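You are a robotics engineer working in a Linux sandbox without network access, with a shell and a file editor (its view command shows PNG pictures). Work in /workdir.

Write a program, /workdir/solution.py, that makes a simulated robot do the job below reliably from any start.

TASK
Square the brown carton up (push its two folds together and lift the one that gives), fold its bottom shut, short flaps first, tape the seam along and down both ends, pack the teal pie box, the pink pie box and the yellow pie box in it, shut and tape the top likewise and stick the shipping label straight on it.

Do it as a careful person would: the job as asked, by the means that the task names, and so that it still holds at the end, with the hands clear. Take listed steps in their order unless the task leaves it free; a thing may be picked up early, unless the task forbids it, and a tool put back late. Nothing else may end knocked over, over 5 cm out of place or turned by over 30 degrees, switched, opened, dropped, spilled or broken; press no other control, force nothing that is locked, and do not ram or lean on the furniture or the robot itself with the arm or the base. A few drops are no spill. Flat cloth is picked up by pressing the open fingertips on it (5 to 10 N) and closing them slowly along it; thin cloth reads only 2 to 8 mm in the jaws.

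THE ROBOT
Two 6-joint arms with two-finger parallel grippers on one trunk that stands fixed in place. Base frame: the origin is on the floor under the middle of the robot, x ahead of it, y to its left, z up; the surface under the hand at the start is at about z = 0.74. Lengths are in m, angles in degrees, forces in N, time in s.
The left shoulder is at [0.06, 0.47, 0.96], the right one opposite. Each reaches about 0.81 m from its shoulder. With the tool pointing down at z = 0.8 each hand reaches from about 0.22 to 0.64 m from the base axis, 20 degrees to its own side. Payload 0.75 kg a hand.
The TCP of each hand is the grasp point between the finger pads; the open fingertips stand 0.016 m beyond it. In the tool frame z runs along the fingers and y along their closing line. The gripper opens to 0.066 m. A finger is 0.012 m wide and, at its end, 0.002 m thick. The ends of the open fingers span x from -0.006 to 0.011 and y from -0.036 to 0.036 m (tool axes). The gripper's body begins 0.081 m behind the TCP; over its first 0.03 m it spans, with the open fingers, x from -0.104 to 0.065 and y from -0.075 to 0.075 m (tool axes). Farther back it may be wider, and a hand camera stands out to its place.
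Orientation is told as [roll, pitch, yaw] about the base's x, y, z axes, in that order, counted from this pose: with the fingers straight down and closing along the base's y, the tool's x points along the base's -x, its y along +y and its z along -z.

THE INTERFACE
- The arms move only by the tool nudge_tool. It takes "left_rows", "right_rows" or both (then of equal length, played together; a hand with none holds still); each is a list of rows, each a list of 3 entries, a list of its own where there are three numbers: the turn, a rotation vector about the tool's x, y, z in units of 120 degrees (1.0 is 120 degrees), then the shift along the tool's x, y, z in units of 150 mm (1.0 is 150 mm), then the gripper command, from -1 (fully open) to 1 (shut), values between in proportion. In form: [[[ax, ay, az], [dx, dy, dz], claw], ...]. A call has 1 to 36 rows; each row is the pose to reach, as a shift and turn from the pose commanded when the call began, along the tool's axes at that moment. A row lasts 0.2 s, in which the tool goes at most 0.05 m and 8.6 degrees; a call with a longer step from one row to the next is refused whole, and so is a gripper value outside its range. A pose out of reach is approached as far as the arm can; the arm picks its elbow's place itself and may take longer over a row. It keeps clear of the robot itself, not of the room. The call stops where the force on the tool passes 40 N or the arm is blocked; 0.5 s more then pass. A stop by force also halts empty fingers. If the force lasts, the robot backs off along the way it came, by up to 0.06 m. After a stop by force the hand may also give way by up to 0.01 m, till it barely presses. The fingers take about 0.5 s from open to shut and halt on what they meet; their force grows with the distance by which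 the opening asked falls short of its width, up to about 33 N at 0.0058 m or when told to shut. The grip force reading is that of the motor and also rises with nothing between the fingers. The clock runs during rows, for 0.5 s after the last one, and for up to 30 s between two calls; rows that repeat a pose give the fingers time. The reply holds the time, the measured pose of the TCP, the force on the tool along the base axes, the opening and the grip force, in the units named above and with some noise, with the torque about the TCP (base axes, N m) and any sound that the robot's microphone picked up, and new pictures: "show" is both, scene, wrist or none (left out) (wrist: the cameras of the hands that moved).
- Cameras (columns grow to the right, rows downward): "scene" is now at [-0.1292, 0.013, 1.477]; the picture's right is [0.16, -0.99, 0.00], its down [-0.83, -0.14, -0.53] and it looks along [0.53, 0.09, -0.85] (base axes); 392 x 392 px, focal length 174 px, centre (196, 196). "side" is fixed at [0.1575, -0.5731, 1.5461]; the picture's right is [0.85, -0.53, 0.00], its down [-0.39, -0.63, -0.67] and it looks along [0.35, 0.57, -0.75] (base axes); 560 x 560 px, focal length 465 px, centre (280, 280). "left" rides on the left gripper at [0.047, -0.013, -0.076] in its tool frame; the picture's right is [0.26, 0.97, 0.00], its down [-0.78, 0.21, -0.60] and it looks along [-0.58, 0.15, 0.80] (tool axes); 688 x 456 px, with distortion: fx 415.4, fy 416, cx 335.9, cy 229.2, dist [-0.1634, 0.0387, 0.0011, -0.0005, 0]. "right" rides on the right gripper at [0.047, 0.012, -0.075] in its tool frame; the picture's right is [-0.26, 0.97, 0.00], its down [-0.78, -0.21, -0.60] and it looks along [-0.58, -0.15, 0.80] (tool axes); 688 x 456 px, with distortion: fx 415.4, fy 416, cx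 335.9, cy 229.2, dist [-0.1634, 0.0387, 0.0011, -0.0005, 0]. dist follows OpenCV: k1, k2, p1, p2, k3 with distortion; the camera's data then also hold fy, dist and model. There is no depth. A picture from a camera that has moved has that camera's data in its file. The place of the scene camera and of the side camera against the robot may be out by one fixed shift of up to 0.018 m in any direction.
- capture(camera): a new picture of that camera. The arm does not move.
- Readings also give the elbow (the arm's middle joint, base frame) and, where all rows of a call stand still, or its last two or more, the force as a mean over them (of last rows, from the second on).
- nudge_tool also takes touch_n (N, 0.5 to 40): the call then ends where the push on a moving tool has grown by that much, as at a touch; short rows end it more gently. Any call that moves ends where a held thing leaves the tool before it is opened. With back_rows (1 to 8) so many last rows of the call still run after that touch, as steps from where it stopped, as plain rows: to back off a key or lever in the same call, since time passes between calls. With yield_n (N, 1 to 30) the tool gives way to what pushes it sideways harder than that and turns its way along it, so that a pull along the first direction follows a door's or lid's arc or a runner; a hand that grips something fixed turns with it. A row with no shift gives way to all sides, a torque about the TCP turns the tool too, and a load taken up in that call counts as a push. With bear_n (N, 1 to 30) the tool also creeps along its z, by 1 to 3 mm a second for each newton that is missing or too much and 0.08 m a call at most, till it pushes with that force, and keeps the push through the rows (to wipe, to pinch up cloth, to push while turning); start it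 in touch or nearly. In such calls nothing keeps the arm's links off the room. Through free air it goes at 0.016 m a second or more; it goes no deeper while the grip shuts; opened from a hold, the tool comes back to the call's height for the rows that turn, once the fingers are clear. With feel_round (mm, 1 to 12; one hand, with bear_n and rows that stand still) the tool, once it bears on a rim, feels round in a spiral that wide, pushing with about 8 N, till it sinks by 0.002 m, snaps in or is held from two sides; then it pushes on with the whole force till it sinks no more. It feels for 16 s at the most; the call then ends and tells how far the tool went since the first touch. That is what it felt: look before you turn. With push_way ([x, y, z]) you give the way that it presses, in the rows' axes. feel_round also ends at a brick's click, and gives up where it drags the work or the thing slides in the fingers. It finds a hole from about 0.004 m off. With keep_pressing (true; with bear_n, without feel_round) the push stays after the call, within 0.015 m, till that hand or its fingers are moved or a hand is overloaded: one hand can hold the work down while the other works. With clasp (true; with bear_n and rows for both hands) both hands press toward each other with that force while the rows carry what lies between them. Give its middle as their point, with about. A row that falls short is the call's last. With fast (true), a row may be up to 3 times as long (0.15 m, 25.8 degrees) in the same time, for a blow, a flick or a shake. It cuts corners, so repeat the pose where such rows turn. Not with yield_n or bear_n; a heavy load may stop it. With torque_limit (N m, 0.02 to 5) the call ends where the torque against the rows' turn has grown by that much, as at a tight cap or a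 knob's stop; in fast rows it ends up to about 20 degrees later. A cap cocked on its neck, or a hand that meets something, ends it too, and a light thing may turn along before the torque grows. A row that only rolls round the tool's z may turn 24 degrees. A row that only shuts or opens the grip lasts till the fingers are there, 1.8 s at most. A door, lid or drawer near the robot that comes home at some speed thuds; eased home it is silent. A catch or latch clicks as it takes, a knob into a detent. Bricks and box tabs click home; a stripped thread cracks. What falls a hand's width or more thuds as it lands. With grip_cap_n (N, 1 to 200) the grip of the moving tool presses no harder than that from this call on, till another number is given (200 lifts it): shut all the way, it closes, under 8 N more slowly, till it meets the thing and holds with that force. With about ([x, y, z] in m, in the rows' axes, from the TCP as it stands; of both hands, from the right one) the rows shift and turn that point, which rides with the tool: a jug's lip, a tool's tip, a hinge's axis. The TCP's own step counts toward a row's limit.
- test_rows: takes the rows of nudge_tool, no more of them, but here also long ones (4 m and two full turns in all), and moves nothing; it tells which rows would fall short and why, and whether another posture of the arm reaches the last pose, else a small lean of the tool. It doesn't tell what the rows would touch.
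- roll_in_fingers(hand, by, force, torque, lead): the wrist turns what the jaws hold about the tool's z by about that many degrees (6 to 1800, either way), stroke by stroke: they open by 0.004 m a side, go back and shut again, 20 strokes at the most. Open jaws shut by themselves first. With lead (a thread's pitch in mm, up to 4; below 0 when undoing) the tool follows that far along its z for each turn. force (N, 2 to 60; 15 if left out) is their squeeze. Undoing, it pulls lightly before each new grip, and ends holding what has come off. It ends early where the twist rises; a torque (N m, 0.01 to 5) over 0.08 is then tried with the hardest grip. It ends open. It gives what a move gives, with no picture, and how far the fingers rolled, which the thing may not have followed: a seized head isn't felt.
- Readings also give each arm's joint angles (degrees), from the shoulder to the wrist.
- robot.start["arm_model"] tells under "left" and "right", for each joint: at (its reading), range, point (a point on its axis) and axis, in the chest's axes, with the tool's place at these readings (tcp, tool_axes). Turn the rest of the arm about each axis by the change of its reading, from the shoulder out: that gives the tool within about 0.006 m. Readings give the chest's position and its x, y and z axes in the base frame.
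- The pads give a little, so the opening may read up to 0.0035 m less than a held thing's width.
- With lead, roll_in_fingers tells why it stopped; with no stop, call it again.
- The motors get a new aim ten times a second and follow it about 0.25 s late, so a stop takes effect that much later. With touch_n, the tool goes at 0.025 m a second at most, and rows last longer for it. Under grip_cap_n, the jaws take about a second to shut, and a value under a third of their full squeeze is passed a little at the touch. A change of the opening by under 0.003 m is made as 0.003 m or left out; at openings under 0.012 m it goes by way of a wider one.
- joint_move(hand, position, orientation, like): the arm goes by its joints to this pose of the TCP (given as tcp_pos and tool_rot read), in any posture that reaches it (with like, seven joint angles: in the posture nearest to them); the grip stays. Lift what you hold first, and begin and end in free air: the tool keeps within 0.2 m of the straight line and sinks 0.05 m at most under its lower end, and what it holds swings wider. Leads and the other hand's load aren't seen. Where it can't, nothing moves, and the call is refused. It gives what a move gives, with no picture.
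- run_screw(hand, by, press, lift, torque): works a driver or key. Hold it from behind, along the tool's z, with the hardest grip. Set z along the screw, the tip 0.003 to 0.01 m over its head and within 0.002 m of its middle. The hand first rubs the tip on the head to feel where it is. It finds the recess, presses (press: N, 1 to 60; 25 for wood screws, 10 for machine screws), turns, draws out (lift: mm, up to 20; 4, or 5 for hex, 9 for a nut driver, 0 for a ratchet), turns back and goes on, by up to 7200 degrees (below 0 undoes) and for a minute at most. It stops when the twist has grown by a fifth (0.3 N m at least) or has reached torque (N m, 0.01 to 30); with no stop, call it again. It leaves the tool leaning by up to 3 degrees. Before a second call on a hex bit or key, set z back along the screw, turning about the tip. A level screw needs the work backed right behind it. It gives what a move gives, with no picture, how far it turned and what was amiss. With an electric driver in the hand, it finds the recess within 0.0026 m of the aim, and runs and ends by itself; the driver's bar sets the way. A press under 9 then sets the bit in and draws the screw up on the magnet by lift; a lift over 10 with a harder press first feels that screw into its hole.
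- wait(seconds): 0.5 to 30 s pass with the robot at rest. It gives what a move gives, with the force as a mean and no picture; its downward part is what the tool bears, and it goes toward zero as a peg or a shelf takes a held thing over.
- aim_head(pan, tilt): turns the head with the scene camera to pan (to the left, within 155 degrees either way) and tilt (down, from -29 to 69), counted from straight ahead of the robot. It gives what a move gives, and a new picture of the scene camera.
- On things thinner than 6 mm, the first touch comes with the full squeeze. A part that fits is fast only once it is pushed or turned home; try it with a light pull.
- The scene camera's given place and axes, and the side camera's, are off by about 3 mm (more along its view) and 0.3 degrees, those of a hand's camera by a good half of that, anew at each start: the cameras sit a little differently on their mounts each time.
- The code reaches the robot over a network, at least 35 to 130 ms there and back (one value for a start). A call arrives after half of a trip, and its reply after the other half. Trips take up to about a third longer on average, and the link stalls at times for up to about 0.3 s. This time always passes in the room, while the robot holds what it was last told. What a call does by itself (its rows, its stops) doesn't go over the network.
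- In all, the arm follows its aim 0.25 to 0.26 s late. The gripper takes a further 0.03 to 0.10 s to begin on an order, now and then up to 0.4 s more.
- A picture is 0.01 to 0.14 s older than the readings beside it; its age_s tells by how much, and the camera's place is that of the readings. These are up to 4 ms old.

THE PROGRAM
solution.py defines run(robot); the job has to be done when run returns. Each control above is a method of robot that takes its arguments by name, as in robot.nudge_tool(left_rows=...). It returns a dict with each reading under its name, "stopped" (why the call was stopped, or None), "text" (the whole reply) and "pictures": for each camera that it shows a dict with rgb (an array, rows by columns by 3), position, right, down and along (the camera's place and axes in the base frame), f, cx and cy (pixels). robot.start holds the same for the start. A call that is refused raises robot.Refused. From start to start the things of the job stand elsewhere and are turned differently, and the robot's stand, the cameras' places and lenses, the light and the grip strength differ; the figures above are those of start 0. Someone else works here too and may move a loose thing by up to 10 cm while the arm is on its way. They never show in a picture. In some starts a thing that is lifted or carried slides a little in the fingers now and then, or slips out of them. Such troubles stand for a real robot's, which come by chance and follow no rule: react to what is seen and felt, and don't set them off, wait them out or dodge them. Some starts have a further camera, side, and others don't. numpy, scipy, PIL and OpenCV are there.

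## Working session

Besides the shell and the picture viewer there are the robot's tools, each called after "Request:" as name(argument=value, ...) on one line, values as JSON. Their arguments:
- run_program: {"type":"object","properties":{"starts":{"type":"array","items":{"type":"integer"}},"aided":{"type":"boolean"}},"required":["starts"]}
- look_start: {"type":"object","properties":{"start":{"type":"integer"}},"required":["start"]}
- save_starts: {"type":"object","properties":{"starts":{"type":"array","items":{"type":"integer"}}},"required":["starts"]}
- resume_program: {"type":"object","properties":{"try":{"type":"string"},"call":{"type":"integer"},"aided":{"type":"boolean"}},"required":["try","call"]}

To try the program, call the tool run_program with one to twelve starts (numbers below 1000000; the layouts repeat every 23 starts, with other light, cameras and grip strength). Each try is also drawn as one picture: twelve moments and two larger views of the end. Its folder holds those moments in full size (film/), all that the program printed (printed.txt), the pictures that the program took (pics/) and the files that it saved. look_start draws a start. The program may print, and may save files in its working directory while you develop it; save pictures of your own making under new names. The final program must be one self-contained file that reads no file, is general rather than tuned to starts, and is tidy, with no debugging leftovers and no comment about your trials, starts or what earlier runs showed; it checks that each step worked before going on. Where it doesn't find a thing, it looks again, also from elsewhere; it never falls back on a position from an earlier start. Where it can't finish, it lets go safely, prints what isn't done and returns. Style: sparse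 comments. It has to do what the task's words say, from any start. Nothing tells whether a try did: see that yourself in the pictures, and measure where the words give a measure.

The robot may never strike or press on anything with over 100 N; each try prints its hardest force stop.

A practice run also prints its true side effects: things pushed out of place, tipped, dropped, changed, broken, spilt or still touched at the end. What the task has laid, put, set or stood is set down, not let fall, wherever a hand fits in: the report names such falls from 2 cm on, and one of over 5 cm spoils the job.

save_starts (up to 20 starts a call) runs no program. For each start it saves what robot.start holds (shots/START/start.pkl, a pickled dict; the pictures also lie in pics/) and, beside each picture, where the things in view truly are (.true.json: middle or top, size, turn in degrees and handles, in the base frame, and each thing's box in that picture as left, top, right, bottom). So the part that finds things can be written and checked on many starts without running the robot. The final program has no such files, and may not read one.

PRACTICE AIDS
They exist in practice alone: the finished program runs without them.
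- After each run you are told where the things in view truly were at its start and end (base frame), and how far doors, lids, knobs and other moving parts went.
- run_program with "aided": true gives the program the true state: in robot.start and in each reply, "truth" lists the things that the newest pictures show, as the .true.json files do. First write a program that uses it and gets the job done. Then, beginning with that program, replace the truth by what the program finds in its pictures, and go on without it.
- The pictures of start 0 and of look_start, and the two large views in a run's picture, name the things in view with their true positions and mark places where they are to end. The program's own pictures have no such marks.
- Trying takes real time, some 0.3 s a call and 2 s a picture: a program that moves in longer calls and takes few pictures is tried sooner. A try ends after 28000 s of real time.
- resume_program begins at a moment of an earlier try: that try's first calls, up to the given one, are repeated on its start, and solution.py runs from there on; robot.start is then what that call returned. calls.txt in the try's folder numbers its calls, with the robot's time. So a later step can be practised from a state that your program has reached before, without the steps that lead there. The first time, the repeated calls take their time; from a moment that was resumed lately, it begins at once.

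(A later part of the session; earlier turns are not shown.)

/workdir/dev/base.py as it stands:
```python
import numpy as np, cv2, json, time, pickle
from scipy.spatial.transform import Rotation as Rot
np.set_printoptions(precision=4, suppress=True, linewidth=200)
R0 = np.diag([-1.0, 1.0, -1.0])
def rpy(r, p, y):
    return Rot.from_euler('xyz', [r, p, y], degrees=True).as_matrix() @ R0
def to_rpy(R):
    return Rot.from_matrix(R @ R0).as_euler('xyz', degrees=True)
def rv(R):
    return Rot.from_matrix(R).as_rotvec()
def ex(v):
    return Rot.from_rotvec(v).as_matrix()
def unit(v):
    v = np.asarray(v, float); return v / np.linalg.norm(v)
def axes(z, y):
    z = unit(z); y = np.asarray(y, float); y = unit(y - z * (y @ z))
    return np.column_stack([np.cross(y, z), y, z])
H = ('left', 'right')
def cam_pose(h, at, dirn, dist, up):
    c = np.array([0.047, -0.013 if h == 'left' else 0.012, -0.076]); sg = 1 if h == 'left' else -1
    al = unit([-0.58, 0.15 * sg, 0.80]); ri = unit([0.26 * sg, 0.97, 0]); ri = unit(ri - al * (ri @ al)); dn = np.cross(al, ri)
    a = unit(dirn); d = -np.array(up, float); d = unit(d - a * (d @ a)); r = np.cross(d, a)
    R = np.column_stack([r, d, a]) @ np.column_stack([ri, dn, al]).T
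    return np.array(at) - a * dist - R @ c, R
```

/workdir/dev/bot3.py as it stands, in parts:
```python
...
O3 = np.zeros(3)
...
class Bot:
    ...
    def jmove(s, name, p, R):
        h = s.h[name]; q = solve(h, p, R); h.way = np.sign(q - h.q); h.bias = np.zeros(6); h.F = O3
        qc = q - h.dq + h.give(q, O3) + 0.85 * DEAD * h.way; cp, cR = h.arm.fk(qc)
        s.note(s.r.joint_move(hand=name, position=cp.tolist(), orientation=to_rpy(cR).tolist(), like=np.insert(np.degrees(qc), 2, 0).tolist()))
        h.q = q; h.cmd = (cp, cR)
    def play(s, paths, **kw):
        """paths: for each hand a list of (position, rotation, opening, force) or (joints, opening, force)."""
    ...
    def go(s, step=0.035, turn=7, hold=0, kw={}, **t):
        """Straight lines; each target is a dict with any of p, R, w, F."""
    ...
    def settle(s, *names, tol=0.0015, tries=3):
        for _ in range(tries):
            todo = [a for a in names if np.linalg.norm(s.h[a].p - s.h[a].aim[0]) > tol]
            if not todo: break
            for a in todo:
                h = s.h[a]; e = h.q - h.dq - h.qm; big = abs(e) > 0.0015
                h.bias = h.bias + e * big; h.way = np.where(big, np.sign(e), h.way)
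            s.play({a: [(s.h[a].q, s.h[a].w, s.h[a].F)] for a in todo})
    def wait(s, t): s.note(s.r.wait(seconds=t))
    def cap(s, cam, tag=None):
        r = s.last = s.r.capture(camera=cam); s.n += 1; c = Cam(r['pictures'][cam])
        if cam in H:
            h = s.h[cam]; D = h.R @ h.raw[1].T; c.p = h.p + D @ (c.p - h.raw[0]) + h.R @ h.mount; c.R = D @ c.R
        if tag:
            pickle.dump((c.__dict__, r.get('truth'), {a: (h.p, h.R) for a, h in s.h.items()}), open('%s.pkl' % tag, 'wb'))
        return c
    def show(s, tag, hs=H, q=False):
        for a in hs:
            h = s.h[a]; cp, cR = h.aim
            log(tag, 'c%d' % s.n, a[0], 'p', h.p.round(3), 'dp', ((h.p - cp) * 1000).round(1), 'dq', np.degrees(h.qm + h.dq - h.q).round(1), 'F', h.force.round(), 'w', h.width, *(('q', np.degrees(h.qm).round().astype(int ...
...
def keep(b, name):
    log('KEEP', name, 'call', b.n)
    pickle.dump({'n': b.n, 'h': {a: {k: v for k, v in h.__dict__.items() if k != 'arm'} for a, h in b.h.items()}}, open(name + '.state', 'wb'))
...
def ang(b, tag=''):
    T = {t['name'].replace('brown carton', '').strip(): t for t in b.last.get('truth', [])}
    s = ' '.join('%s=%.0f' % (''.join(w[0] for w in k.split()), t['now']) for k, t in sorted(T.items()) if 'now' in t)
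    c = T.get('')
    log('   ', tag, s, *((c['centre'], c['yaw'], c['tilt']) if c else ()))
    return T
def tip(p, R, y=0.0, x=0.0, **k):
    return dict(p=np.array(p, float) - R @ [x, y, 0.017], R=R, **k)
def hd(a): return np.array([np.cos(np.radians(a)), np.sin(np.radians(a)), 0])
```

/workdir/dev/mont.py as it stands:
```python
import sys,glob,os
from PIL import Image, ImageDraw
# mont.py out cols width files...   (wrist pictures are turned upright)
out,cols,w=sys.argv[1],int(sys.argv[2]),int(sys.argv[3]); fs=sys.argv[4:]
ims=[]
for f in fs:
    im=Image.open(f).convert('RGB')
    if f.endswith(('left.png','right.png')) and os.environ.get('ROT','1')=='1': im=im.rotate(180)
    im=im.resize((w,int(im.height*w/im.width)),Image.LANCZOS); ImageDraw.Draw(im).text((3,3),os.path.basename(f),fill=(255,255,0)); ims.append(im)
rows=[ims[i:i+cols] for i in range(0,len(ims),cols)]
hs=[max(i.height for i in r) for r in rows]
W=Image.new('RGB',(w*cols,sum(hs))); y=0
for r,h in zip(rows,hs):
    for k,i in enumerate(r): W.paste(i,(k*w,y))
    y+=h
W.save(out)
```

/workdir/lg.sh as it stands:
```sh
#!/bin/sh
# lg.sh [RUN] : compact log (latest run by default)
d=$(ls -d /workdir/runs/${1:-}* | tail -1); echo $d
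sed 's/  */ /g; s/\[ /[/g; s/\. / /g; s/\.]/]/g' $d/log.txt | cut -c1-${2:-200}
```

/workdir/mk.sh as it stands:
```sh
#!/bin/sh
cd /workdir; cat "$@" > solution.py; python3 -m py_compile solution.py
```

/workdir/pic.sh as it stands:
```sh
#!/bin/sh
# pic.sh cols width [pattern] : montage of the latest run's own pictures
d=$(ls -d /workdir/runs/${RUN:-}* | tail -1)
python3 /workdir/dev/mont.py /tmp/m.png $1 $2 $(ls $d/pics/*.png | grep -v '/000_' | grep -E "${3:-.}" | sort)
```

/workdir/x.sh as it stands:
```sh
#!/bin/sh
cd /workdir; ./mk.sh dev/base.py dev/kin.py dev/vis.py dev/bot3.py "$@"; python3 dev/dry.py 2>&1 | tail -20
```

```bash
cd /workdir; ./lg.sh; ./pic.sh 3 420
```

```text
/workdir/runs/014_start22
down c4 l p [0.466 0.061 0.762] dp [0.8 -0.4 2.1] dq [0.1 -0.2 0 -0.3 -0.1 0.1] F [-8 5 3] w 0.0661 q [38 50 75 34 40 -76]
down c4 r p [0.469 -0.347 0.758] dp [3.7 -1.5 6.5] dq [-0.1 -0.9 -0.1 -0.4 0 1.9] F [-11 -2 15] w 0.0661 q [3 35 107 46 45 62]
in c5 l p [0.466 0.053 0.762] dp [0.5 -0.7 1.7] dq [-0 -0.2 0.1 0.2 -0.1 -0.1] F [-9 7 3] w 0.0661
in c5 r p [0.474 -0.342 0.758] dp [9 -10.8 5.9] dq [-1.3 -0.7 -0.5 -0.9 -0.2 1.9] F [-7 -4 14] w 0.0661
 bw=178 ftf=0 lbf=0 ltf=0 lw=2 rbf=-0 rtf=-0 rw=2 [0.465, -0.065, 0.742] -90.0 0
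F7 c8 l p [0.46 0.044 0.765] dp [-4.6 -10.4 4.9] dq [1 -0.1 -0.6 0.4 0 0.6] F [-5 11 3] w 0.0661
F7 c8 r p [0.475 -0.339 0.759] dp [10.3 -8 7.7] dq [-1.3 -0.7 -0.5 0.5 -0.1 1 ] F [-3 -13 17] w 0.0661
 bw=178 fbf=0 lbf=0 ltf=0 lw=2 rbf=-0 rtf=-0 rw=2 [0.462, -0.067, 0.742] -91.0 0
KEEP in call 9
el10 c10 l p [0.461 0.045 0.765] dp [-3.8 -9.2 5 ] dq [0.8 -0.1 -0.6 0.5 0.1 0.1] F [0 8 5] w 0.0661
el10 c10 r p [0.467 -0.33 0.812] dp [1.9 -5.4 -1.3] dq [-0.9 0.3 -0.1 0.4 0.1 -0.5] F [1 -12 -4] w 0.0661
 btf=0 bw=178 fbf=0 ftf=0 lbf=0 ltf=0 lw=2 rbf=-0 rtf=-0 rw=2 [0.463, -0.065, 0.757] -91.0 8
el20 c11 l p [0.462 0.045 0.765] dp [-3 -8.7 5 ] dq [0.7 -0.2 -0.5 0.7 -0.1 -0 ] F [1 8 5] w 0.0661
el20 c11 r p [0.467 -0.311 0.875] dp [2 -5 -0.6] dq [-0.9 0 0.2 0.5 -0.2 -0.6] F [-0 -12 -2] w 0.0661
 btf=0 bw=178 fbf=0 ftf=0 lbf=0 ltf=0 lw=2 rbf=-0 rtf=-0 rw=2 [0.464, -0.061, 0.775] -91.0 18
el30 c12 l p [0.462 0.046 0.765] dp [-2.5 -8.3 5.1] dq [0.7 -0.2 -0.5 0.7 -0 -0.4] F [1 9 7] w 0.0661
el30 c12 r p [0.468 -0.283 0.933] dp [3.2 -4.9 -1.8] dq [-0.9 0.1 0.1 0.4 -0.5 -0.4] F [-7 -13 4] w 0.0661
 btf=0 bw=178 fbf=0 ftf=0 lbf=0 ltf=0 lw=2 rbf=-0 rtf=-0 rw=2 [0.464, -0.054, 0.791] -91.0 28
 bbf=0 btf=0 bw=178 fbf=0 lbf=0 ltf=0 lw=2 rbf=-0 rtf=-0 rw=2 [0.464, -0.054, 0.791] -91.0 28
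KEEP el30 call 13
F10 c14 l p [0.463 0.046 0.765] dp [-2.3 -8.2 5.1] dq [0.6 -0.1 -0.6 0.7 0.1 -0.5] F [3 8 6] w 0.0661
F10 c14 r p [0.468 -0.283 0.932] dp [3.3 -5 -2.4] dq [-0.9 0.3 0 0.3 -0.4 -0.4] F [-7 -19 7] w 0.0661
 bbf=0 btf=0 bw=178 fbf=0 lbf=0 ltf=0 lw=2 rbf=-0 rtf=-0 rw=2 [0.465, -0.054, 0.791] -91.0 28
F13 c15 l p [0.463 0.046 0.765] dp [-2 -7.9 5 ] dq [0.6 -0.1 -0.6 0.5 0 -0.2] F [-3 16 8] w 0.0661
F13 c15 r p [0.47 -0.282 0.932] dp [4.5 -4.5 -2.5] dq [-0.9 0.3 0.1 0.4 -0.8 -0.6] F [1 -19 13] w 0.0661
 bbf=0 btf=0 bw=178 fbf=0 lbf=0 ltf=0 lw=2 rbf=-0 rtf=-0 rw=2 [0.465, -0.054, 0.791] -91.0 28
TEXT ['stops so far: 1', 'stopped in row 4 (right hand): the arm was blocked (hand on something outside); the commanded pose is now the measured one']
STOP stopped in row 4 (right hand): the arm was blocked (hand on something outside); the commanded pose is now the measured one
F16 c16 l p [0.463 0.046 0.765] dp [0 0 0] dq [0 0 0 0 0 0] F [-0 0 2] w 0.0661
F16 c16 r p [0.471 -0.283 0.931] dp [0 0 0] dq [0 0 0 0 0 0] F [0 -0 0] w 0.0661
 bbf=0 btf=0 bw=178 fbf=0 lbf=0 ltf=0 lw=2 rbf=-0 rtf=-0 rw=2 [0.465, -0.054, 0.79] -91.0 28
 bbf=0 btf=0 bw=178 fbf=0 lbf=0 ltf=0 lw=2 rbf=-0 rtf=-0 rw=2 [0.465, -0.054, 0.79] -91.0 28
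KEEP open call 17
```

View /tmp/m.png

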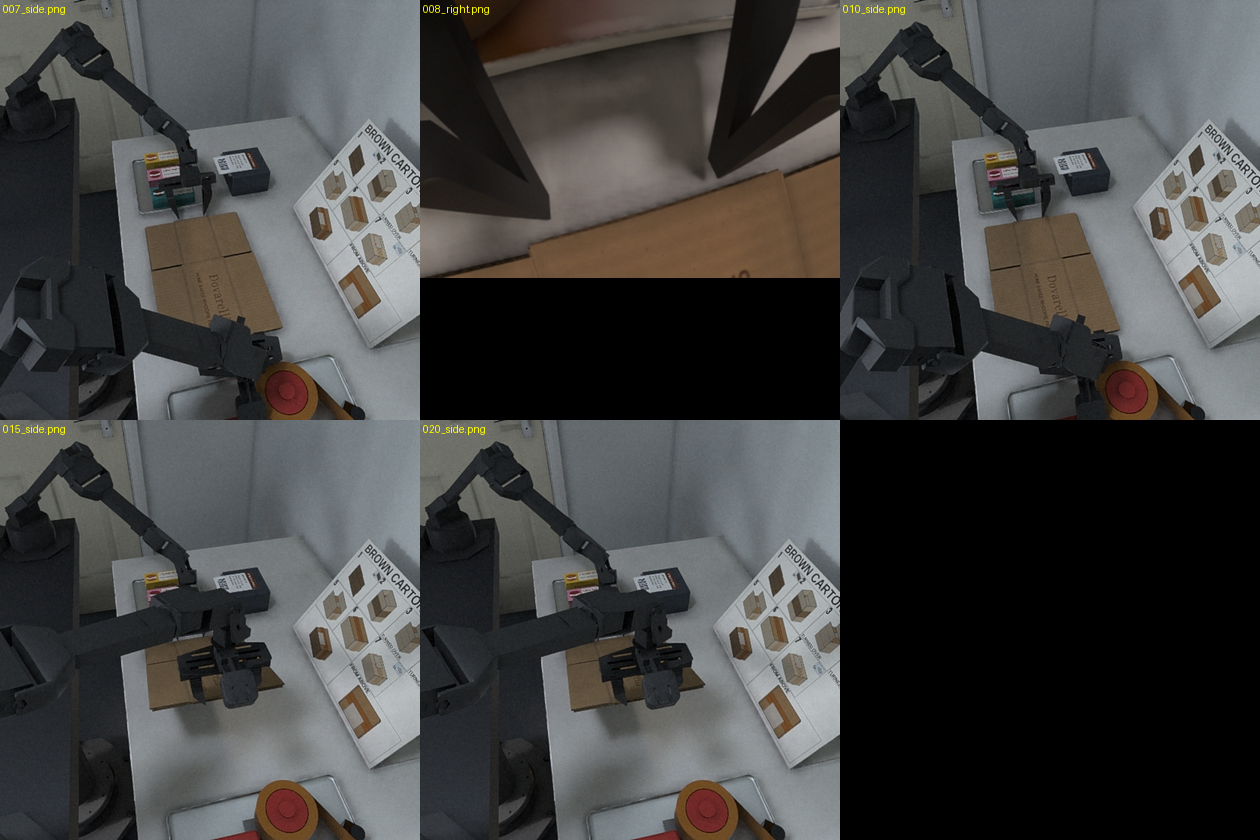

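```bash
cd /workdir
cat > dev/e9.py <<'E'
def lean(t,sg=1):
    t=np.radians(t); return axes([0,np.sin(t),-np.cos(t)],[sg,0,0])
def run(robot):
    b = Bot(robot)
    RL=lean(-21); RR=lean(21,-1); X=0.465
    b.jmove('left',[X,0.10,0.86],RL); b.jmove('right',[X,-0.36,0.86],RR)
    b.go(left=tip([X,0.055,0.76],RL), right=tip([X,-0.335,0.76],RR))
    b.go(left=tip([X,0.053,0.744],RL), right=tip([X,-0.335,0.745],RR),step=0.01); b.show('down',q=True)
    b.go(left=tip([X,0.045,0.744],RL), right=tip([X,-0.324,0.745],RR),step=0.004); b.show('in'); b.cap('left'); b.cap('right'); b.cap('side'); ang(b)
    b.go(left=dict(F=[0,-8,-3]),right=dict(F=[0,8,0]),hold=2); b.show('F8'); ang(b)
    keep(b,'in')
    b.go(left={},right={},hold=35,kw=dict(clasp=True,bear_n=30)); b.show('clasp'); ang(b); b.cap('left'); b.cap('right'); b.cap('side'); ang(b)
E
./x.sh dev/e9.py
```

```text
(no output)
```

Request:
run_program(starts=[22], aided=true)

```text
start 22: the program ran to its end; ended at 12 s after 13 calls; force stops 1, the hardest at 40 N; side effects: order carton is still touched; order carton right is still touched; order carton back is still touched; order carton left is still touched; picture: runs/015_start22/film.png
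truly, at the start (base frame, m): brown carton middle [0.465, -0.065, 0.742], turned -90.0 degrees; pie box middle [0.43, 0.125, 0.762], turned 0.0 degrees; brown carton inside top [0.42, -0.065, 0.818], turned -90.0 degrees; pie box middle [0.43, 0.205, 0.762], turned 0.0 degrees; pie box middle [0.43, 0.285, 0.762], turned 0.0 degrees; shipping label middle [0.62, 0.16, 0.815], turned -90.0 degrees; order tray middle [0.43, 0.205, 0.745], turned -90.0 degrees; brown carton left bottom flap middle [0.38, -0.035, 0.748], turned to 0.0 degrees (shut 90.0, open 0.0); brown carton front bottom flap middle [0.376, -0.065, 0.742], turned to 0.0 degrees (shut 90.0, open 0.0); brown carton back bottom flap middle [0.376, -0.215, 0.751], turned to 0.0 degrees (shut 90.0, open 0.0); brown carton left wall middle [0.465, -0.035, 0.748], turned to 2.0 degrees (shut 90.0, open 0.0); brown carton right bottom flap middle [0.38, -0.245, 0.744], turned to -0.0 degrees (shut 90.0, open 0.0); brown carton back wall middle [0.465, -0.215, 0.751], turned to 178.0 degrees (shut 90.0, open 0.0); brown carton right wall middle [0.465, -0.245, 0.744], turned to 2.0 degrees (shut 90.0, open 0.0); label feeder middle [0.646, 0.16, 0.777], turned -90.0 degrees; brown carton left top flap middle [0.55, -0.035, 0.748], turned to 0.0 degrees (shut 90.0, open 0.0)
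truly, at the end (base frame, m): brown carton middle [0.474, -0.069, 0.742], turned -91.0 degrees; pie box middle [0.43, 0.125, 0.762], turned 0.0 degrees; brown carton inside top [0.43, -0.068, 0.819], turned -91.0 degrees; pie box middle [0.43, 0.205, 0.762], turned 0.0 degrees; pie box middle [0.43, 0.285, 0.762], turned 0.0 degrees; shipping label middle [0.62, 0.16, 0.815], turned -90.0 degrees; brown carton left wall middle [0.475, -0.039, 0.749], turned to 2.0 degrees (shut 90.0, open 0.0); brown carton right wall middle [0.471, -0.249, 0.744], turned to 2.0 degrees (shut 90.0, open 0.0); brown carton back wall middle [0.471, -0.219, 0.751], turned to 178.0 degrees (shut 90.0, open 0.0); brown carton left bottom flap middle [0.39, -0.037, 0.749], turned to 0.0 degrees (shut 90.0, open 0.0); brown carton left top flap middle [0.56, -0.04, 0.749], turned to 0.0 degrees (shut 90.0, open 0.0); brown carton right top flap middle [0.556, -0.25, 0.744], turned to 0.0 degrees (shut 90.0, open 0.0); brown carton right bottom flap middle [0.386, -0.247, 0.744], turned to 0.1 degrees (shut 90.0, open 0.0); tool tray middle [0.5, -0.47, 0.745], turned -90.0 degrees; brown carton back top flap middle [0.56, -0.22, 0.751], turned to 0.0 degrees (shut 90.0, open 0.0); brown carton front bottom flap middle [0.385, -0.067, 0.742], turned to 0.2 degrees (shut 90.0, open 0.0)
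truly, parts that move: brown carton left bottom flap turns from 90 (shut) to 0 (open) degrees: 0 at the start, 0 to 0 on the way, 0 at the end; brown carton front bottom flap turns from 90 (shut) to 0 (open) degrees: 0 at the start, 0 to 0.2 on the way, 0.2 at the end; brown carton back bottom flap turns from 90 (shut) to 0 (open) degrees: 0 at the start, 0 to 0 on the way, 0 at the end; brown carton left wall turns from 90 (shut) to 0 (open) degrees: 2 at the start, 2 to 2.2 on the way, 2 at the end; brown carton right bottom flap turns from 90 (shut) to 0 (open) degrees: -0 at the start, -0 to 0.1 on the way, 0.1 at the end; brown carton back wall turns from 90 (shut) to 0 (open) degrees: 178 at the start, 177.8 to 178 on the way, 178 at the end; brown carton right wall turns from 90 (shut) to 0 (open) degrees: 2 at the start, 2 to 2.2 on the way, 2 at the end; brown carton left top flap turns from 90 (shut) to 0 (open) degrees: 0 at the start, 0 to 0 on the way, 0 at the end
```

```bash
cd /workdir; ./lg.sh "" 400; ./pic.sh 3 460
```

```text
/workdir/runs/015_start22
down c4 l p [0.466 0.058 0.762] dp [1 -0.6 2 ] dq [-0.1 -0.1 -0.1 0.3 0 -0.1] F [-8 6 3] w 0.0661 q [40 51 70 23 45 -65]
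down c4 r p [0.461 -0.343 0.76 ] dp [-4.1 -2.1 -0.4] dq [-0.3 -0.3 0.7 0.1 0.2 -0.3] F [-5 -1 3] w 0.0661 q [7 33 107 34 42 -104]
in c5 l p [0.465 0.051 0.762] dp [0.4 0.3 2.2] dq [0 -0.4 0.3 -0.2 -0.2 0.3] F [-10 8 2] w 0.0661
in c5 r p [0.467 -0.331 0.762] dp [1.8 -0.6 1.1] dq [-0.2 -0.1 -0 0.3 -0.2 -0.3] F [-7 -1 3] w 0.0661
 btf=0 bw=178 ftf=0 lbf=0 ltf=0 lw=2 rbf=-0 rtf=-0 rw=2 [0.465, -0.065, 0.742] -90.0 0
F8 c9 l p [0.464 0.05 0.76 ] dp [-0.7 -1 0.1] dq [0.1 0.1 -0.2 -0.1 0.2 0.1] F [-8 18 7] w 0.0661
F8 c9 r p [0.466 -0.328 0.762] dp [1.1 2.4 1.3] dq [0.2 -0.1 -0.1 0.6 -0.1 -0.1] F [-6 -13 3] w 0.0661
 btf=0 bw=178 fbf=0 ftf=0 lbf=0 ltf=0 lw=2 rbf=-0 rtf=0 rw=2 [0.465, -0.065, 0.742] -90.0 0
KEEP in call 9
TEXT ['stops so far: 1, the hardest at 40 N', 'stopped in row 4 (left hand): the force on the tool passed its limit at 40 N (the readings are from after the stop); the commanded pose is now the measured one']
STOP stopped in row 4 (left hand): the force on the tool passed its limit at 40 N (the readings are from after the stop); the commanded pose is now the measured one
clasp c10 l p [0.475 0.047 0.76 ] dp [0 0 0] dq [0 0 0 0 0 0] F [10 -8 2] w 0.0661
clasp c10 r p [0.471 -0.332 0.762] dp [0 0 0] dq [0 0 0 0 0 0] F [3 -0 0] w 0.0661
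 btf=0 bw=178 fbf=0 lbf=0 ltf=0 lw=2 rbf=0 rtf=0 rw=2 [0.474, -0.069, 0.742] -91.0 0
 btf=0 bw=178 fbf=0 lbf=0 ltf=0 lw=2 rbf=0 rtf=0 rw=2 [0.474, -0.069, 0.742] -91.0 0
```

View /tmp/m.png

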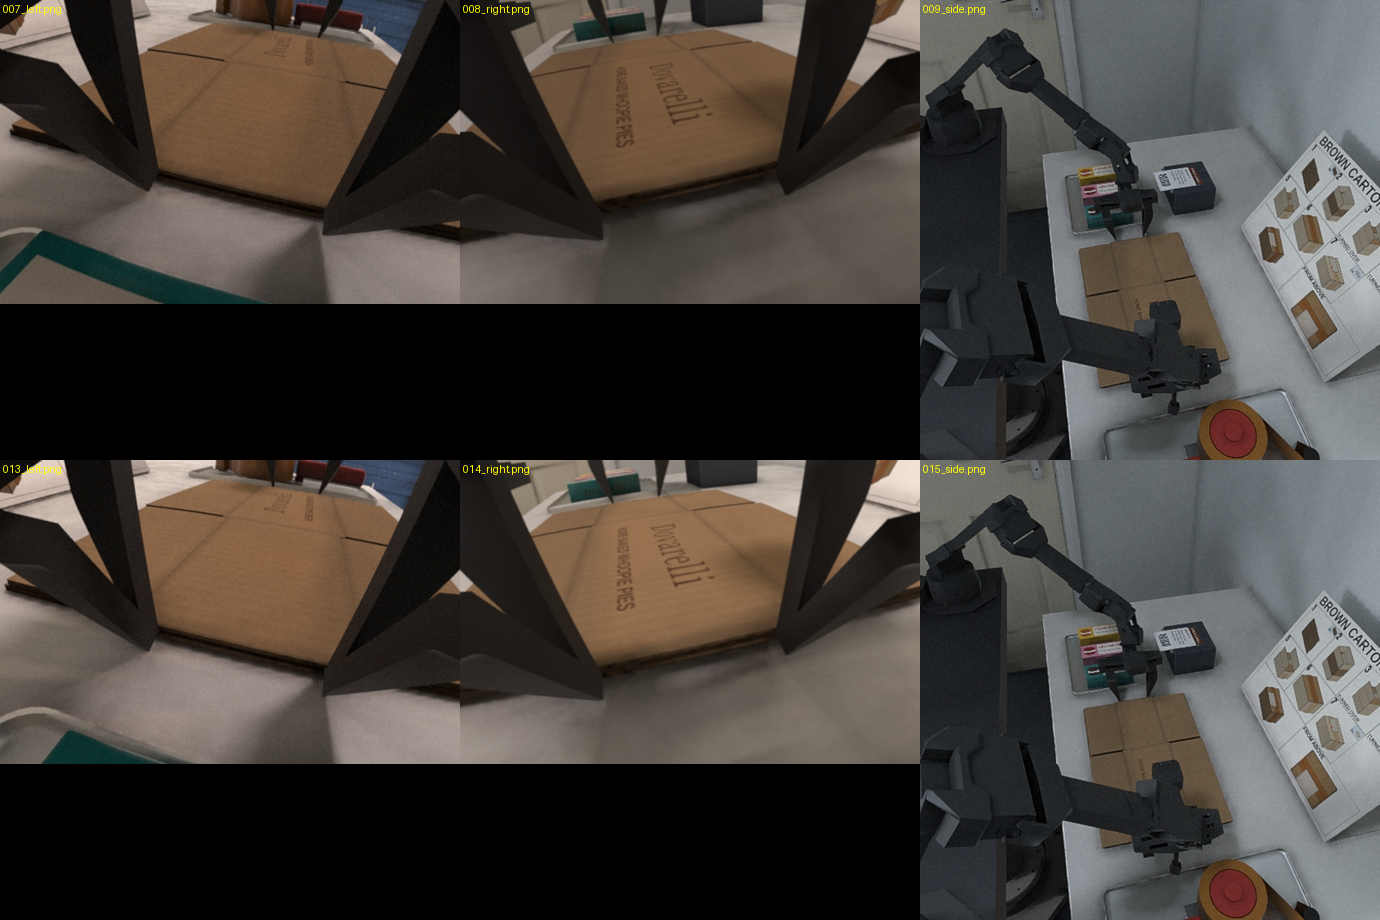

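```bash
cd /workdir
cat > dev/e10.py <<'E'
def lean(t,az,wide=False,sg=1):
    t=np.radians(t); d=hd(az); return axes(d*np.sin(t)-Z*np.cos(t),sg*(np.cross(Z,d) if wide else d*np.cos(t)+Z*np.sin(t)))
def run(robot):
    b = Bot(robot)
    RL=lean(28,-90,True); RR=lean(50,0,sg=1); X=0.465; w=0.06
    b.jmove('left',[X,0.04,0.86],RL); b.jmove('right',[0.34,-0.14,0.88],RR); b.show('jm',q=True)
    b.go(left=tip([X,0.03,0.76],RL), right=tip([0.33,-0.10,0.765],RR,-w/2,w=w)); 
    b.go(left=tip([X,0.034,0.750],RL,F=[0,0,-8]), right=tip([0.33,-0.10,0.747],RR,-w/2),step=0.01); b.settle('right'); b.show('down'); b.cap('right'); ang(b)
    for x in (0.345,0.355,0.37,0.39,0.41,0.425):
        b.go(right=tip([x,-0.10,0.747],RR,-w/2),step=0.004); b.show('x%.3f'%x,['right']); ang(b)
        if x in (0.345,0.37,0.425): b.cap('right'); ang(b)
    b.cap('side'); keep(b,'in')
    b.go(right=tip([0.33,-0.10,0.75],RR,-w/2),step=0.01); ang(b); b.cap('side'); ang(b)
E
./x.sh dev/e10.py
```

```text
(no output)
```

Request:
run_program(starts=[22], aided=true)

```text
start 22: the program ran to its end; ended at 20 s after 18 calls; force stops 0; side effects: order carton left is still touched; picture: runs/016_start22/film.png
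truly, at the start (base frame, m): brown carton middle [0.465, -0.065, 0.742], turned -90.0 degrees; pie box middle [0.43, 0.125, 0.762], turned 0.0 degrees; brown carton inside top [0.42, -0.065, 0.818], turned -90.0 degrees; pie box middle [0.43, 0.205, 0.762], turned 0.0 degrees; pie box middle [0.43, 0.285, 0.762], turned 0.0 degrees; shipping label middle [0.62, 0.16, 0.815], turned -90.0 degrees; order tray middle [0.43, 0.205, 0.745], turned -90.0 degrees; brown carton left bottom flap middle [0.38, -0.035, 0.748], turned to 0.0 degrees (shut 90.0, open 0.0); brown carton front bottom flap middle [0.376, -0.065, 0.742], turned to 0.0 degrees (shut 90.0, open 0.0); brown carton back bottom flap middle [0.376, -0.215, 0.751], turned to 0.0 degrees (shut 90.0, open 0.0); brown carton left wall middle [0.465, -0.035, 0.748], turned to 2.0 degrees (shut 90.0, open 0.0); brown carton right bottom flap middle [0.38, -0.245, 0.744], turned to -0.0 degrees (shut 90.0, open 0.0); brown carton back wall middle [0.465, -0.215, 0.751], turned to 178.0 degrees (shut 90.0, open 0.0); brown carton right wall middle [0.465, -0.245, 0.744], turned to 2.0 degrees (shut 90.0, open 0.0); label feeder middle [0.646, 0.16, 0.777], turned -90.0 degrees; brown carton left top flap middle [0.55, -0.035, 0.748], turned to 0.0 degrees (shut 90.0, open 0.0)
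truly, at the end (base frame, m): brown carton middle [0.49, -0.068, 0.742], turned -79.0 degrees; pie box middle [0.43, 0.125, 0.762], turned 0.0 degrees; brown carton inside top [0.447, -0.077, 0.819], turned -79.0 degrees; pie box middle [0.43, 0.205, 0.762], turned 0.0 degrees; pie box middle [0.43, 0.285, 0.762], turned 0.0 degrees; shipping label middle [0.62, 0.16, 0.815], turned -90.0 degrees; brown carton left wall middle [0.485, -0.039, 0.748], turned to 2.0 degrees (shut 90.0, open 0.0); brown carton front bottom flap middle [0.403, -0.085, 0.742], turned to -0.0 degrees (shut 90.0, open 0.0); brown carton left bottom flap middle [0.401, -0.055, 0.749], turned to -1.3 degrees (shut 90.0, open 0.0); brown carton left top flap middle [0.568, -0.023, 0.748], turned to 0.0 degrees (shut 90.0, open 0.0); brown carton front top flap middle [0.578, -0.051, 0.742], turned to 0.1 degrees (shut 90.0, open 0.0); brown carton back bottom flap middle [0.432, -0.232, 0.751], turned to 0.0 degrees (shut 90.0, open 0.0); order tray middle [0.43, 0.205, 0.745], turned -90.0 degrees; brown carton right bottom flap middle [0.441, -0.261, 0.744], turned to -0.0 degrees (shut 90.0, open 0.0); brown carton back wall middle [0.519, -0.215, 0.751], turned to 178.0 degrees (shut 90.0, open 0.0); label feeder middle [0.646, 0.16, 0.777], turned -90.0 degrees
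truly, parts that move: brown carton left bottom flap turns from 90 (shut) to 0 (open) degrees: 0 at the start, -13.1 to 0 on the way, -1.3 at the end; brown carton front bottom flap turns from 90 (shut) to 0 (open) degrees: 0 at the start, 0 to 0 on the way, -0 at the end; brown carton back bottom flap turns from 90 (shut) to 0 (open) degrees: 0 at the start, 0 to 0 on the way, 0 at the end; brown carton left wall turns from 90 (shut) to 0 (open) degrees: 2 at the start, 2 to 9.3 on the way, 2 at the end; brown carton right bottom flap turns from 90 (shut) to 0 (open) degrees: -0 at the start, -0 to -0 on the way, -0 at the end; brown carton back wall turns from 90 (shut) to 0 (open) degrees: 178 at the start, 170.8 to 178 on the way, 178 at the end; brown carton right wall turns from 90 (shut) to 0 (open) degrees: 2 at the start, 2 to 9.3 on the way, 9.3 at the end; brown carton left top flap turns from 90 (shut) to 0 (open) degrees: 0 at the start, 0 to 0 on the way, 0 at the end
```

```bash
cd /workdir; ./lg.sh "" 400; ./pic.sh 3 460
```

```text
/workdir/runs/016_start22
jm c2 l p [0.465 0.039 0.862] dp [0.2 -1 2.3] dq [-0 -0.1 -0.2 0.3 0.2 -0.1] F [-8 8 1] w 0.0661 q [40 42 68 27 52 -65]
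jm c2 r p [0.34 -0.142 0.88 ] dp [0.4 -1.6 -0.1] dq [-0 0 0 0.1 -0.3 0.1] F [4 6 -4] w 0.0661 q [68 18 120 110 -49 35]
down c5 l p [0.463 0.04 0.767] dp [-1.7 -1.8 1.6] dq [0.2 -0.2 0.2 0.4 -0.1 -0.5] F [1 -1 21] w 0.0655
down c5 r p [0.337 -0.1 0.782] dp [1.2 0.1 0.9] dq [-0 0.1 -0.2 -0.2 -0.4 0.6] F [-2 -6 4] w 0.06
 bbf=0 bw=178 fbf=0 ftf=0 lbf=0 ltf=0 lw=2 rbf=-0 rw=2 [0.465, -0.065, 0.742] -90.0 0
x0.345 c7 r p [0.351 -0.1 0.78 ] dp [-0.6 0.4 -0.5] dq [0.1 0.1 -0.1 0.2 -0 0 ] F [-3 -5 3] w 0.06
 bbf=0 bw=178 fbf=0 ftf=0 lbf=0 ltf=0 lw=2 rbf=-0 rw=2 [0.465, -0.065, 0.742] -90.0 0
 bbf=0 bw=178 fbf=0 ftf=0 lbf=0 ltf=0 lw=2 rbf=-0 rw=2 [0.465, -0.065, 0.742] -90.0 0
x0.355 c9 r p [0.356 -0.097 0.779] dp [-5.2 3.2 -2.2] dq [0.7 0.2 -0.2 0.5 0.1 -0.2] F [-4 -6 4] w 0.0603
 bbf=0 bw=178 fbf=0 ftf=0 lbf=-2 ltf=0 lw=2 rbf=-0 rw=2 [0.465, -0.065, 0.742] -90.0 0
x0.370 c10 r p [0.369 -0.096 0.779] dp [-7.3 3.9 -2.3] dq [0.9 0.1 0 0.6 0.1 -0.5] F [-7 -6 3] w 0.0603
 bbf=0 bw=177 fbf=0 ftf=0 lbf=-6 ltf=0 lw=3 rbf=-0 rw=3 [0.467, -0.066, 0.742] -89.0 0
 bbf=0 bw=177 fbf=0 ftf=0 lbf=-6 ltf=0 lw=3 rbf=-0 rw=3 [0.467, -0.066, 0.742] -89.0 0
x0.390 c12 r p [0.39 -0.097 0.778] dp [-6.3 2.9 -3.4] dq [0.8 0.3 -0.1 0.7 -0 -0.7] F [-6 -6 3] w 0.0603
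 bbf=0 bw=174 fbf=-0 ftf=0 lbf=-8 ltf=0 lw=6 rbf=-0 rw=6 [0.474, -0.068, 0.742] -86.0 0
x0.410 c13 r p [0.407 -0.095 0.778] dp [-8.9 4.5 -3.2] dq [1.2 0.2 0.3 0.2 -0.1 -0.6] F [-9 -8 4] w 0.0603
 bbf=0 bw=172 fbf=-0 ftf=0 lbf=-11 ltf=0 lw=8 rbf=-0 rw=8 [0.481, -0.069, 0.742] -83.0 0
x0.425 c14 r p [0.423 -0.096 0.777] dp [-8.1 3.7 -3.6] dq [1.1 0.3 0.3 0.1 -0.3 -0.8] F [-10 -10 4] w 0.0606
 bbf=0 bw=171 fbf=-0 ftf=0 lbf=-13 ltf=0 lw=9 rbf=-0 rw=9 [0.49, -0.069, 0.742] -79.0 0
 bbf=0 bw=171 fbf=-0 ftf=0 lbf=-13 ltf=0 lw=9 rbf=-0 rw=9 [0.49, -0.069, 0.742] -79.0 0
KEEP in call 16
 bbf=0 bw=178 fbf=-0 ftf=0 lbf=-1 ltf=0 lw=2 rbf=-0 [0.49, -0.068, 0.742] -79.0 0
 bbf=0 bw=178 fbf=-0 ftf=0 lbf=-1 ltf=0 lw=2 rbf=-0 [0.49, -0.068, 0.742] -79.0 0
```

View /tmp/m.png

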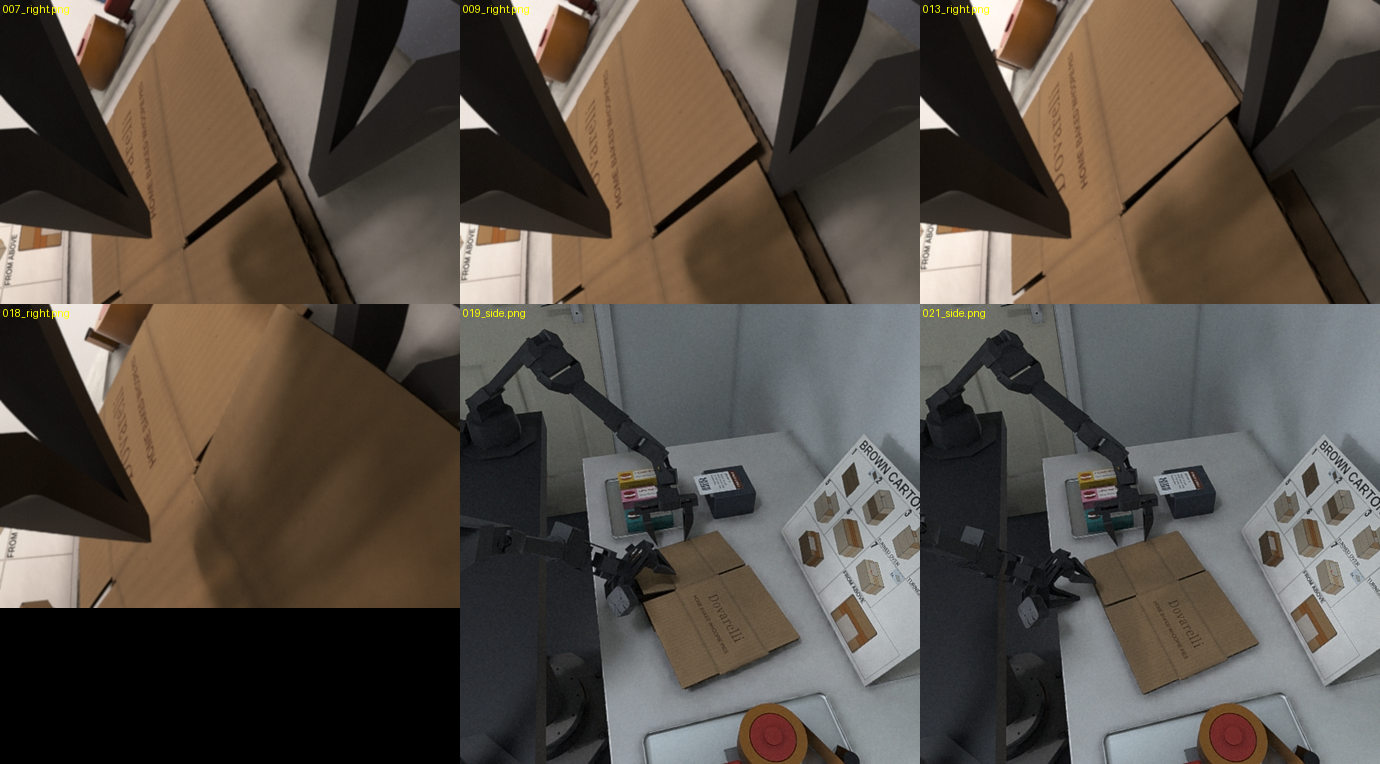

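```bash
cd /workdir
cat >> dev/bot3.py <<'E'
def lean(t,az,wide=False,sg=1):
    t=np.radians(t); d=hd(az); return axes(d*np.sin(t)-Z*np.cos(t),sg*(np.cross(Z,d) if wide else d*np.cos(t)+Z*np.sin(t)))
def row(d,F=O3): return (d['p'],d['R'],d['w'],d.get('F',F))
E
cat > dev/e11.py <<'E'
def run(robot):
    b = Bot(robot)
    RL=lean(30,-90,True); RR=lean(50,0,sg=1); w=0.06
    b.jmove('left',[0.5,-0.02,0.86],RL); b.jmove('right',[0.34,-0.14,0.88],RR)
    b.go(left=tip([0.51,-0.03,0.77],RL), right=tip([0.33,-0.095,0.765],RR,-w/2,w=w)); 
    b.go(left=tip([0.51,-0.03,0.752],RL,F=[0,0,-6]), right=tip([0.33,-0.095,0.747],RR,-w/2),step=0.01); b.settle('right'); b.show('down')
    b.go(right=tip([0.349,-0.095,0.746],RR,-w/2),step=0.004); b.show('in',['right'])
    def P(a,r): return tip([0.418-r*np.cos(np.radians(a)),-0.095,0.747+r*np.sin(np.radians(a))],RR,-w/2,w=w)
    a0=0
    for a in (20,35,50,75):
        b.play({'right':[row(P(t,np.interp(t,[0,30],[0.068,0.055]))) for t in np.linspace(a0,a,8)]}); b.show('a%d'%a,['right']); ang(b)
        if a==75: b.cap('side')
        a0=max(a-32,0); b.play({'right':[row(P(t,np.interp(t,[0,30],[0.068,0.055]))) for t in np.linspace(a,a0,8)]}); ang(b,'back to %d'%a0)
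    b.go(right=tip([0.32,-0.12,0.80],RR,-w/2)); ang(b); b.wait(10); ang(b,'10s'); b.cap('side'); keep(b,'flap')
E
./x.sh dev/e11.py
```

```text
UNREACH left [ 0.51  -0.021  0.773] [  0. -30. -90.] -0.005 [ 41.  70.  31.  26.  60. -58.]
UNREACH left [ 0.51  -0.022  0.767] [ -0. -30. -90.] -0.016 [ 41.  71.  31.  26.  60. -58.]
```

Request:
run_program(starts=[22], aided=true)

```text
start 22: the program ran to its end; ended at 41 s after 20 calls; force stops 0; side effects: order carton left is still touched; order carton left top is still touched; picture: runs/017_start22/film.png
truly, at the start (base frame, m): brown carton middle [0.465, -0.065, 0.742], turned -90.0 degrees; pie box middle [0.43, 0.125, 0.762], turned 0.0 degrees; brown carton inside top [0.42, -0.065, 0.818], turned -90.0 degrees; pie box middle [0.43, 0.205, 0.762], turned 0.0 degrees; pie box middle [0.43, 0.285, 0.762], turned 0.0 degrees; shipping label middle [0.62, 0.16, 0.815], turned -90.0 degrees; order tray middle [0.43, 0.205, 0.745], turned -90.0 degrees; brown carton left bottom flap middle [0.38, -0.035, 0.748], turned to 0.0 degrees (shut 90.0, open 0.0); brown carton front bottom flap middle [0.376, -0.065, 0.742], turned to 0.0 degrees (shut 90.0, open 0.0); brown carton back bottom flap middle [0.376, -0.215, 0.751], turned to 0.0 degrees (shut 90.0, open 0.0); brown carton left wall middle [0.465, -0.035, 0.748], turned to 2.0 degrees (shut 90.0, open 0.0); brown carton right bottom flap middle [0.38, -0.245, 0.744], turned to -0.0 degrees (shut 90.0, open 0.0); brown carton back wall middle [0.465, -0.215, 0.751], turned to 178.0 degrees (shut 90.0, open 0.0); brown carton right wall middle [0.465, -0.245, 0.744], turned to 2.0 degrees (shut 90.0, open 0.0); label feeder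 middle [0.646, 0.16, 0.777], turned -90.0 degrees; brown carton left top flap middle [0.55, -0.035, 0.748], turned to 0.0 degrees (shut 90.0, open 0.0)
truly, at the end (base frame, m): brown carton middle [0.466, -0.066, 0.742], turned -90.0 degrees; pie box middle [0.43, 0.125, 0.762], turned 0.0 degrees; brown carton inside top [0.421, -0.066, 0.818], turned -90.0 degrees; pie box middle [0.43, 0.205, 0.762], turned 0.0 degrees; pie box middle [0.43, 0.285, 0.762], turned 0.0 degrees; shipping label middle [0.62, 0.16, 0.815], turned -90.0 degrees; brown carton left top flap middle [0.551, -0.036, 0.748], turned to 0.3 degrees (shut 90.0, open 0.0); brown carton left wall middle [0.466, -0.036, 0.748], turned to 2.0 degrees (shut 90.0, open 0.0); brown carton front top flap middle [0.555, -0.066, 0.742], turned to -0.0 degrees (shut 90.0, open 0.0); brown carton front bottom flap middle [0.377, -0.066, 0.742], turned to -0.0 degrees (shut 90.0, open 0.0); brown carton left bottom flap middle [0.381, -0.036, 0.748], turned to 0.3 degrees (shut 90.0, open 0.0); brown carton back bottom flap middle [0.378, -0.216, 0.751], turned to 0.0 degrees (shut 90.0, open 0.0); brown carton right bottom flap middle [0.382, -0.246, 0.744], turned to -0.0 degrees (shut 90.0, open 0.0); brown carton back wall middle [0.466, -0.216, 0.751], turned to 178.0 degrees (shut 90.0, open 0.0); brown carton back top flap middle [0.555, -0.216, 0.751], turned to 0.0 degrees (shut 90.0, open 0.0); brown carton right wall middle [0.467, -0.246, 0.744], turned to 2.0 degrees (shut 90.0, open 0.0)
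truly, parts that move: brown carton left bottom flap turns from 90 (shut) to 0 (open) degrees: 0 at the start, 0 to 0.4 on the way, 0.3 at the end; brown carton front bottom flap turns from 90 (shut) to 0 (open) degrees: 0 at the start, 0 to 0 on the way, -0 at the end; brown carton back bottom flap turns from 90 (shut) to 0 (open) degrees: 0 at the start, 0 to 0 on the way, 0 at the end; brown carton left wall turns from 90 (shut) to 0 (open) degrees: 2 at the start, 2 to 2 on the way, 2 at the end; brown carton right bottom flap turns from 90 (shut) to 0 (open) degrees: -0 at the start, -0 to -0 on the way, -0 at the end; brown carton back wall turns from 90 (shut) to 0 (open) degrees: 178 at the start, 178 to 178 on the way, 178 at the end; brown carton right wall turns from 90 (shut) to 0 (open) degrees: 2 at the start, 2 to 2 on the way, 2 at the end; brown carton left top flap turns from 90 (shut) to 0 (open) degrees: 0 at the start, 0 to 0.4 on the way, 0.3 at the end
```

```bash
cd /workdir; ./lg.sh "" 400; ./pic.sh 2 560
```

```text
/workdir/runs/017_start22
UNREACH left [0.51 -0.021 0.773] [0 -30 -90] -0.005 [41 70 31 26 60 -58]
UNREACH left [0.51 -0.022 0.767] [-0 -30 -90] -0.016 [41 71 31 26 60 -58]
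down c7 l p [0.51 -0.02 0.769] dp [-0.1 1.3 2.3] dq [-0.2 -1.3 2.3 0.8 -1.2 -1.3] F [9 -7 11] w 0.0661
down c7 r p [0.334 -0.094 0.779] dp [-2.1 0.7 -1.4] dq [0.2 0 0.2 -0.1 0.3 0.3] F [0 6 -6] w 0.06
in c8 r p [0.351 -0.09 0.782] dp [-4.1 5.3 1.7] dq [0.7 -0.2 -0 -0.3 0.2 0.3] F [-4 -6 4] w 0.06
a20 c9 r p [0.366 -0.091 0.801] dp [-2 3.7 -0.2] dq [0.3 0.1 -0.5 0.6 0.2 -0.2] F [-1 0 -6] w 0.06
 bbf=0 btf=0 bw=178 fbf=0 ftf=-0 lbf=-0 ltf=0 lw=2 rbf=-0 rw=2 [0.466, -0.066, 0.742] -90.0 0
 back to 0 bbf=0 btf=0 bw=178 fbf=-0 ftf=-0 lbf=0 ltf=0 lw=2 rbf=-0 rw=2 [0.466, -0.066, 0.742] -90.0 0
a35 c11 r p [0.378 -0.091 0.812] dp [-0.8 3.7 -0.1] dq [0.3 0.3 -0.7 0.5 -0.1 -0.2] F [-1 0 -5] w 0.06
 bbf=0 btf=0 bw=178 fbf=-0 ftf=-0 lbf=0 ltf=0 lw=2 rbf=-0 rw=2 [0.466, -0.066, 0.742] -90.0 0
 back to 3 bbf=0 btf=0 bw=178 fbf=-0 ftf=-0 lbf=0 ltf=0 lw=2 rbf=-0 rw=2 [0.466, -0.066, 0.742] -90.0 0
a50 c13 r p [0.387 -0.092 0.824] dp [-1.9 2.6 0.6] dq [0.2 -0.1 -0.1 0.4 0.2 -0.2] F [-1 0 -6] w 0.06
 bbf=0 btf=0 bw=178 fbf=-0 ftf=-0 lbf=0 ltf=0 lw=2 rbf=-0 rw=2 [0.466, -0.066, 0.742] -90.0 0
 back to 18 bbf=0 btf=0 bw=178 fbf=-0 ftf=-0 lbf=0 ltf=0 lw=2 rbf=-0 rw=2 [0.466, -0.066, 0.742] -90.0 0
a75 c15 r p [0.408 -0.093 0.834] dp [-2.4 2.4 0.2] dq [0.3 -0.1 0.1 0.1 0.4 0.3] F [-1 -2 -3] w 0.06
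 bbf=0 btf=0 bw=178 fbf=-0 ftf=-0 lbf=0 ltf=0 lw=2 rbf=-0 rw=2 [0.466, -0.066, 0.742] -90.0 0
 back to 43 bbf=0 btf=0 bw=178 fbf=-0 ftf=-0 lbf=0 ltf=0 lw=2 rbf=-0 rw=2 [0.466, -0.066, 0.742] -90.0 0
 bbf=0 btf=0 bw=178 fbf=-0 ftf=-0 lbf=0 ltf=0 lw=2 rbf=-0 rw=2 [0.466, -0.066, 0.742] -90.0 0
 10s bbf=0 btf=0 bw=178 fbf=-0 ftf=-0 lbf=0 ltf=0 lw=2 rbf=-0 rw=2 [0.466, -0.066, 0.742] -90.0 0
KEEP flap call 20
```

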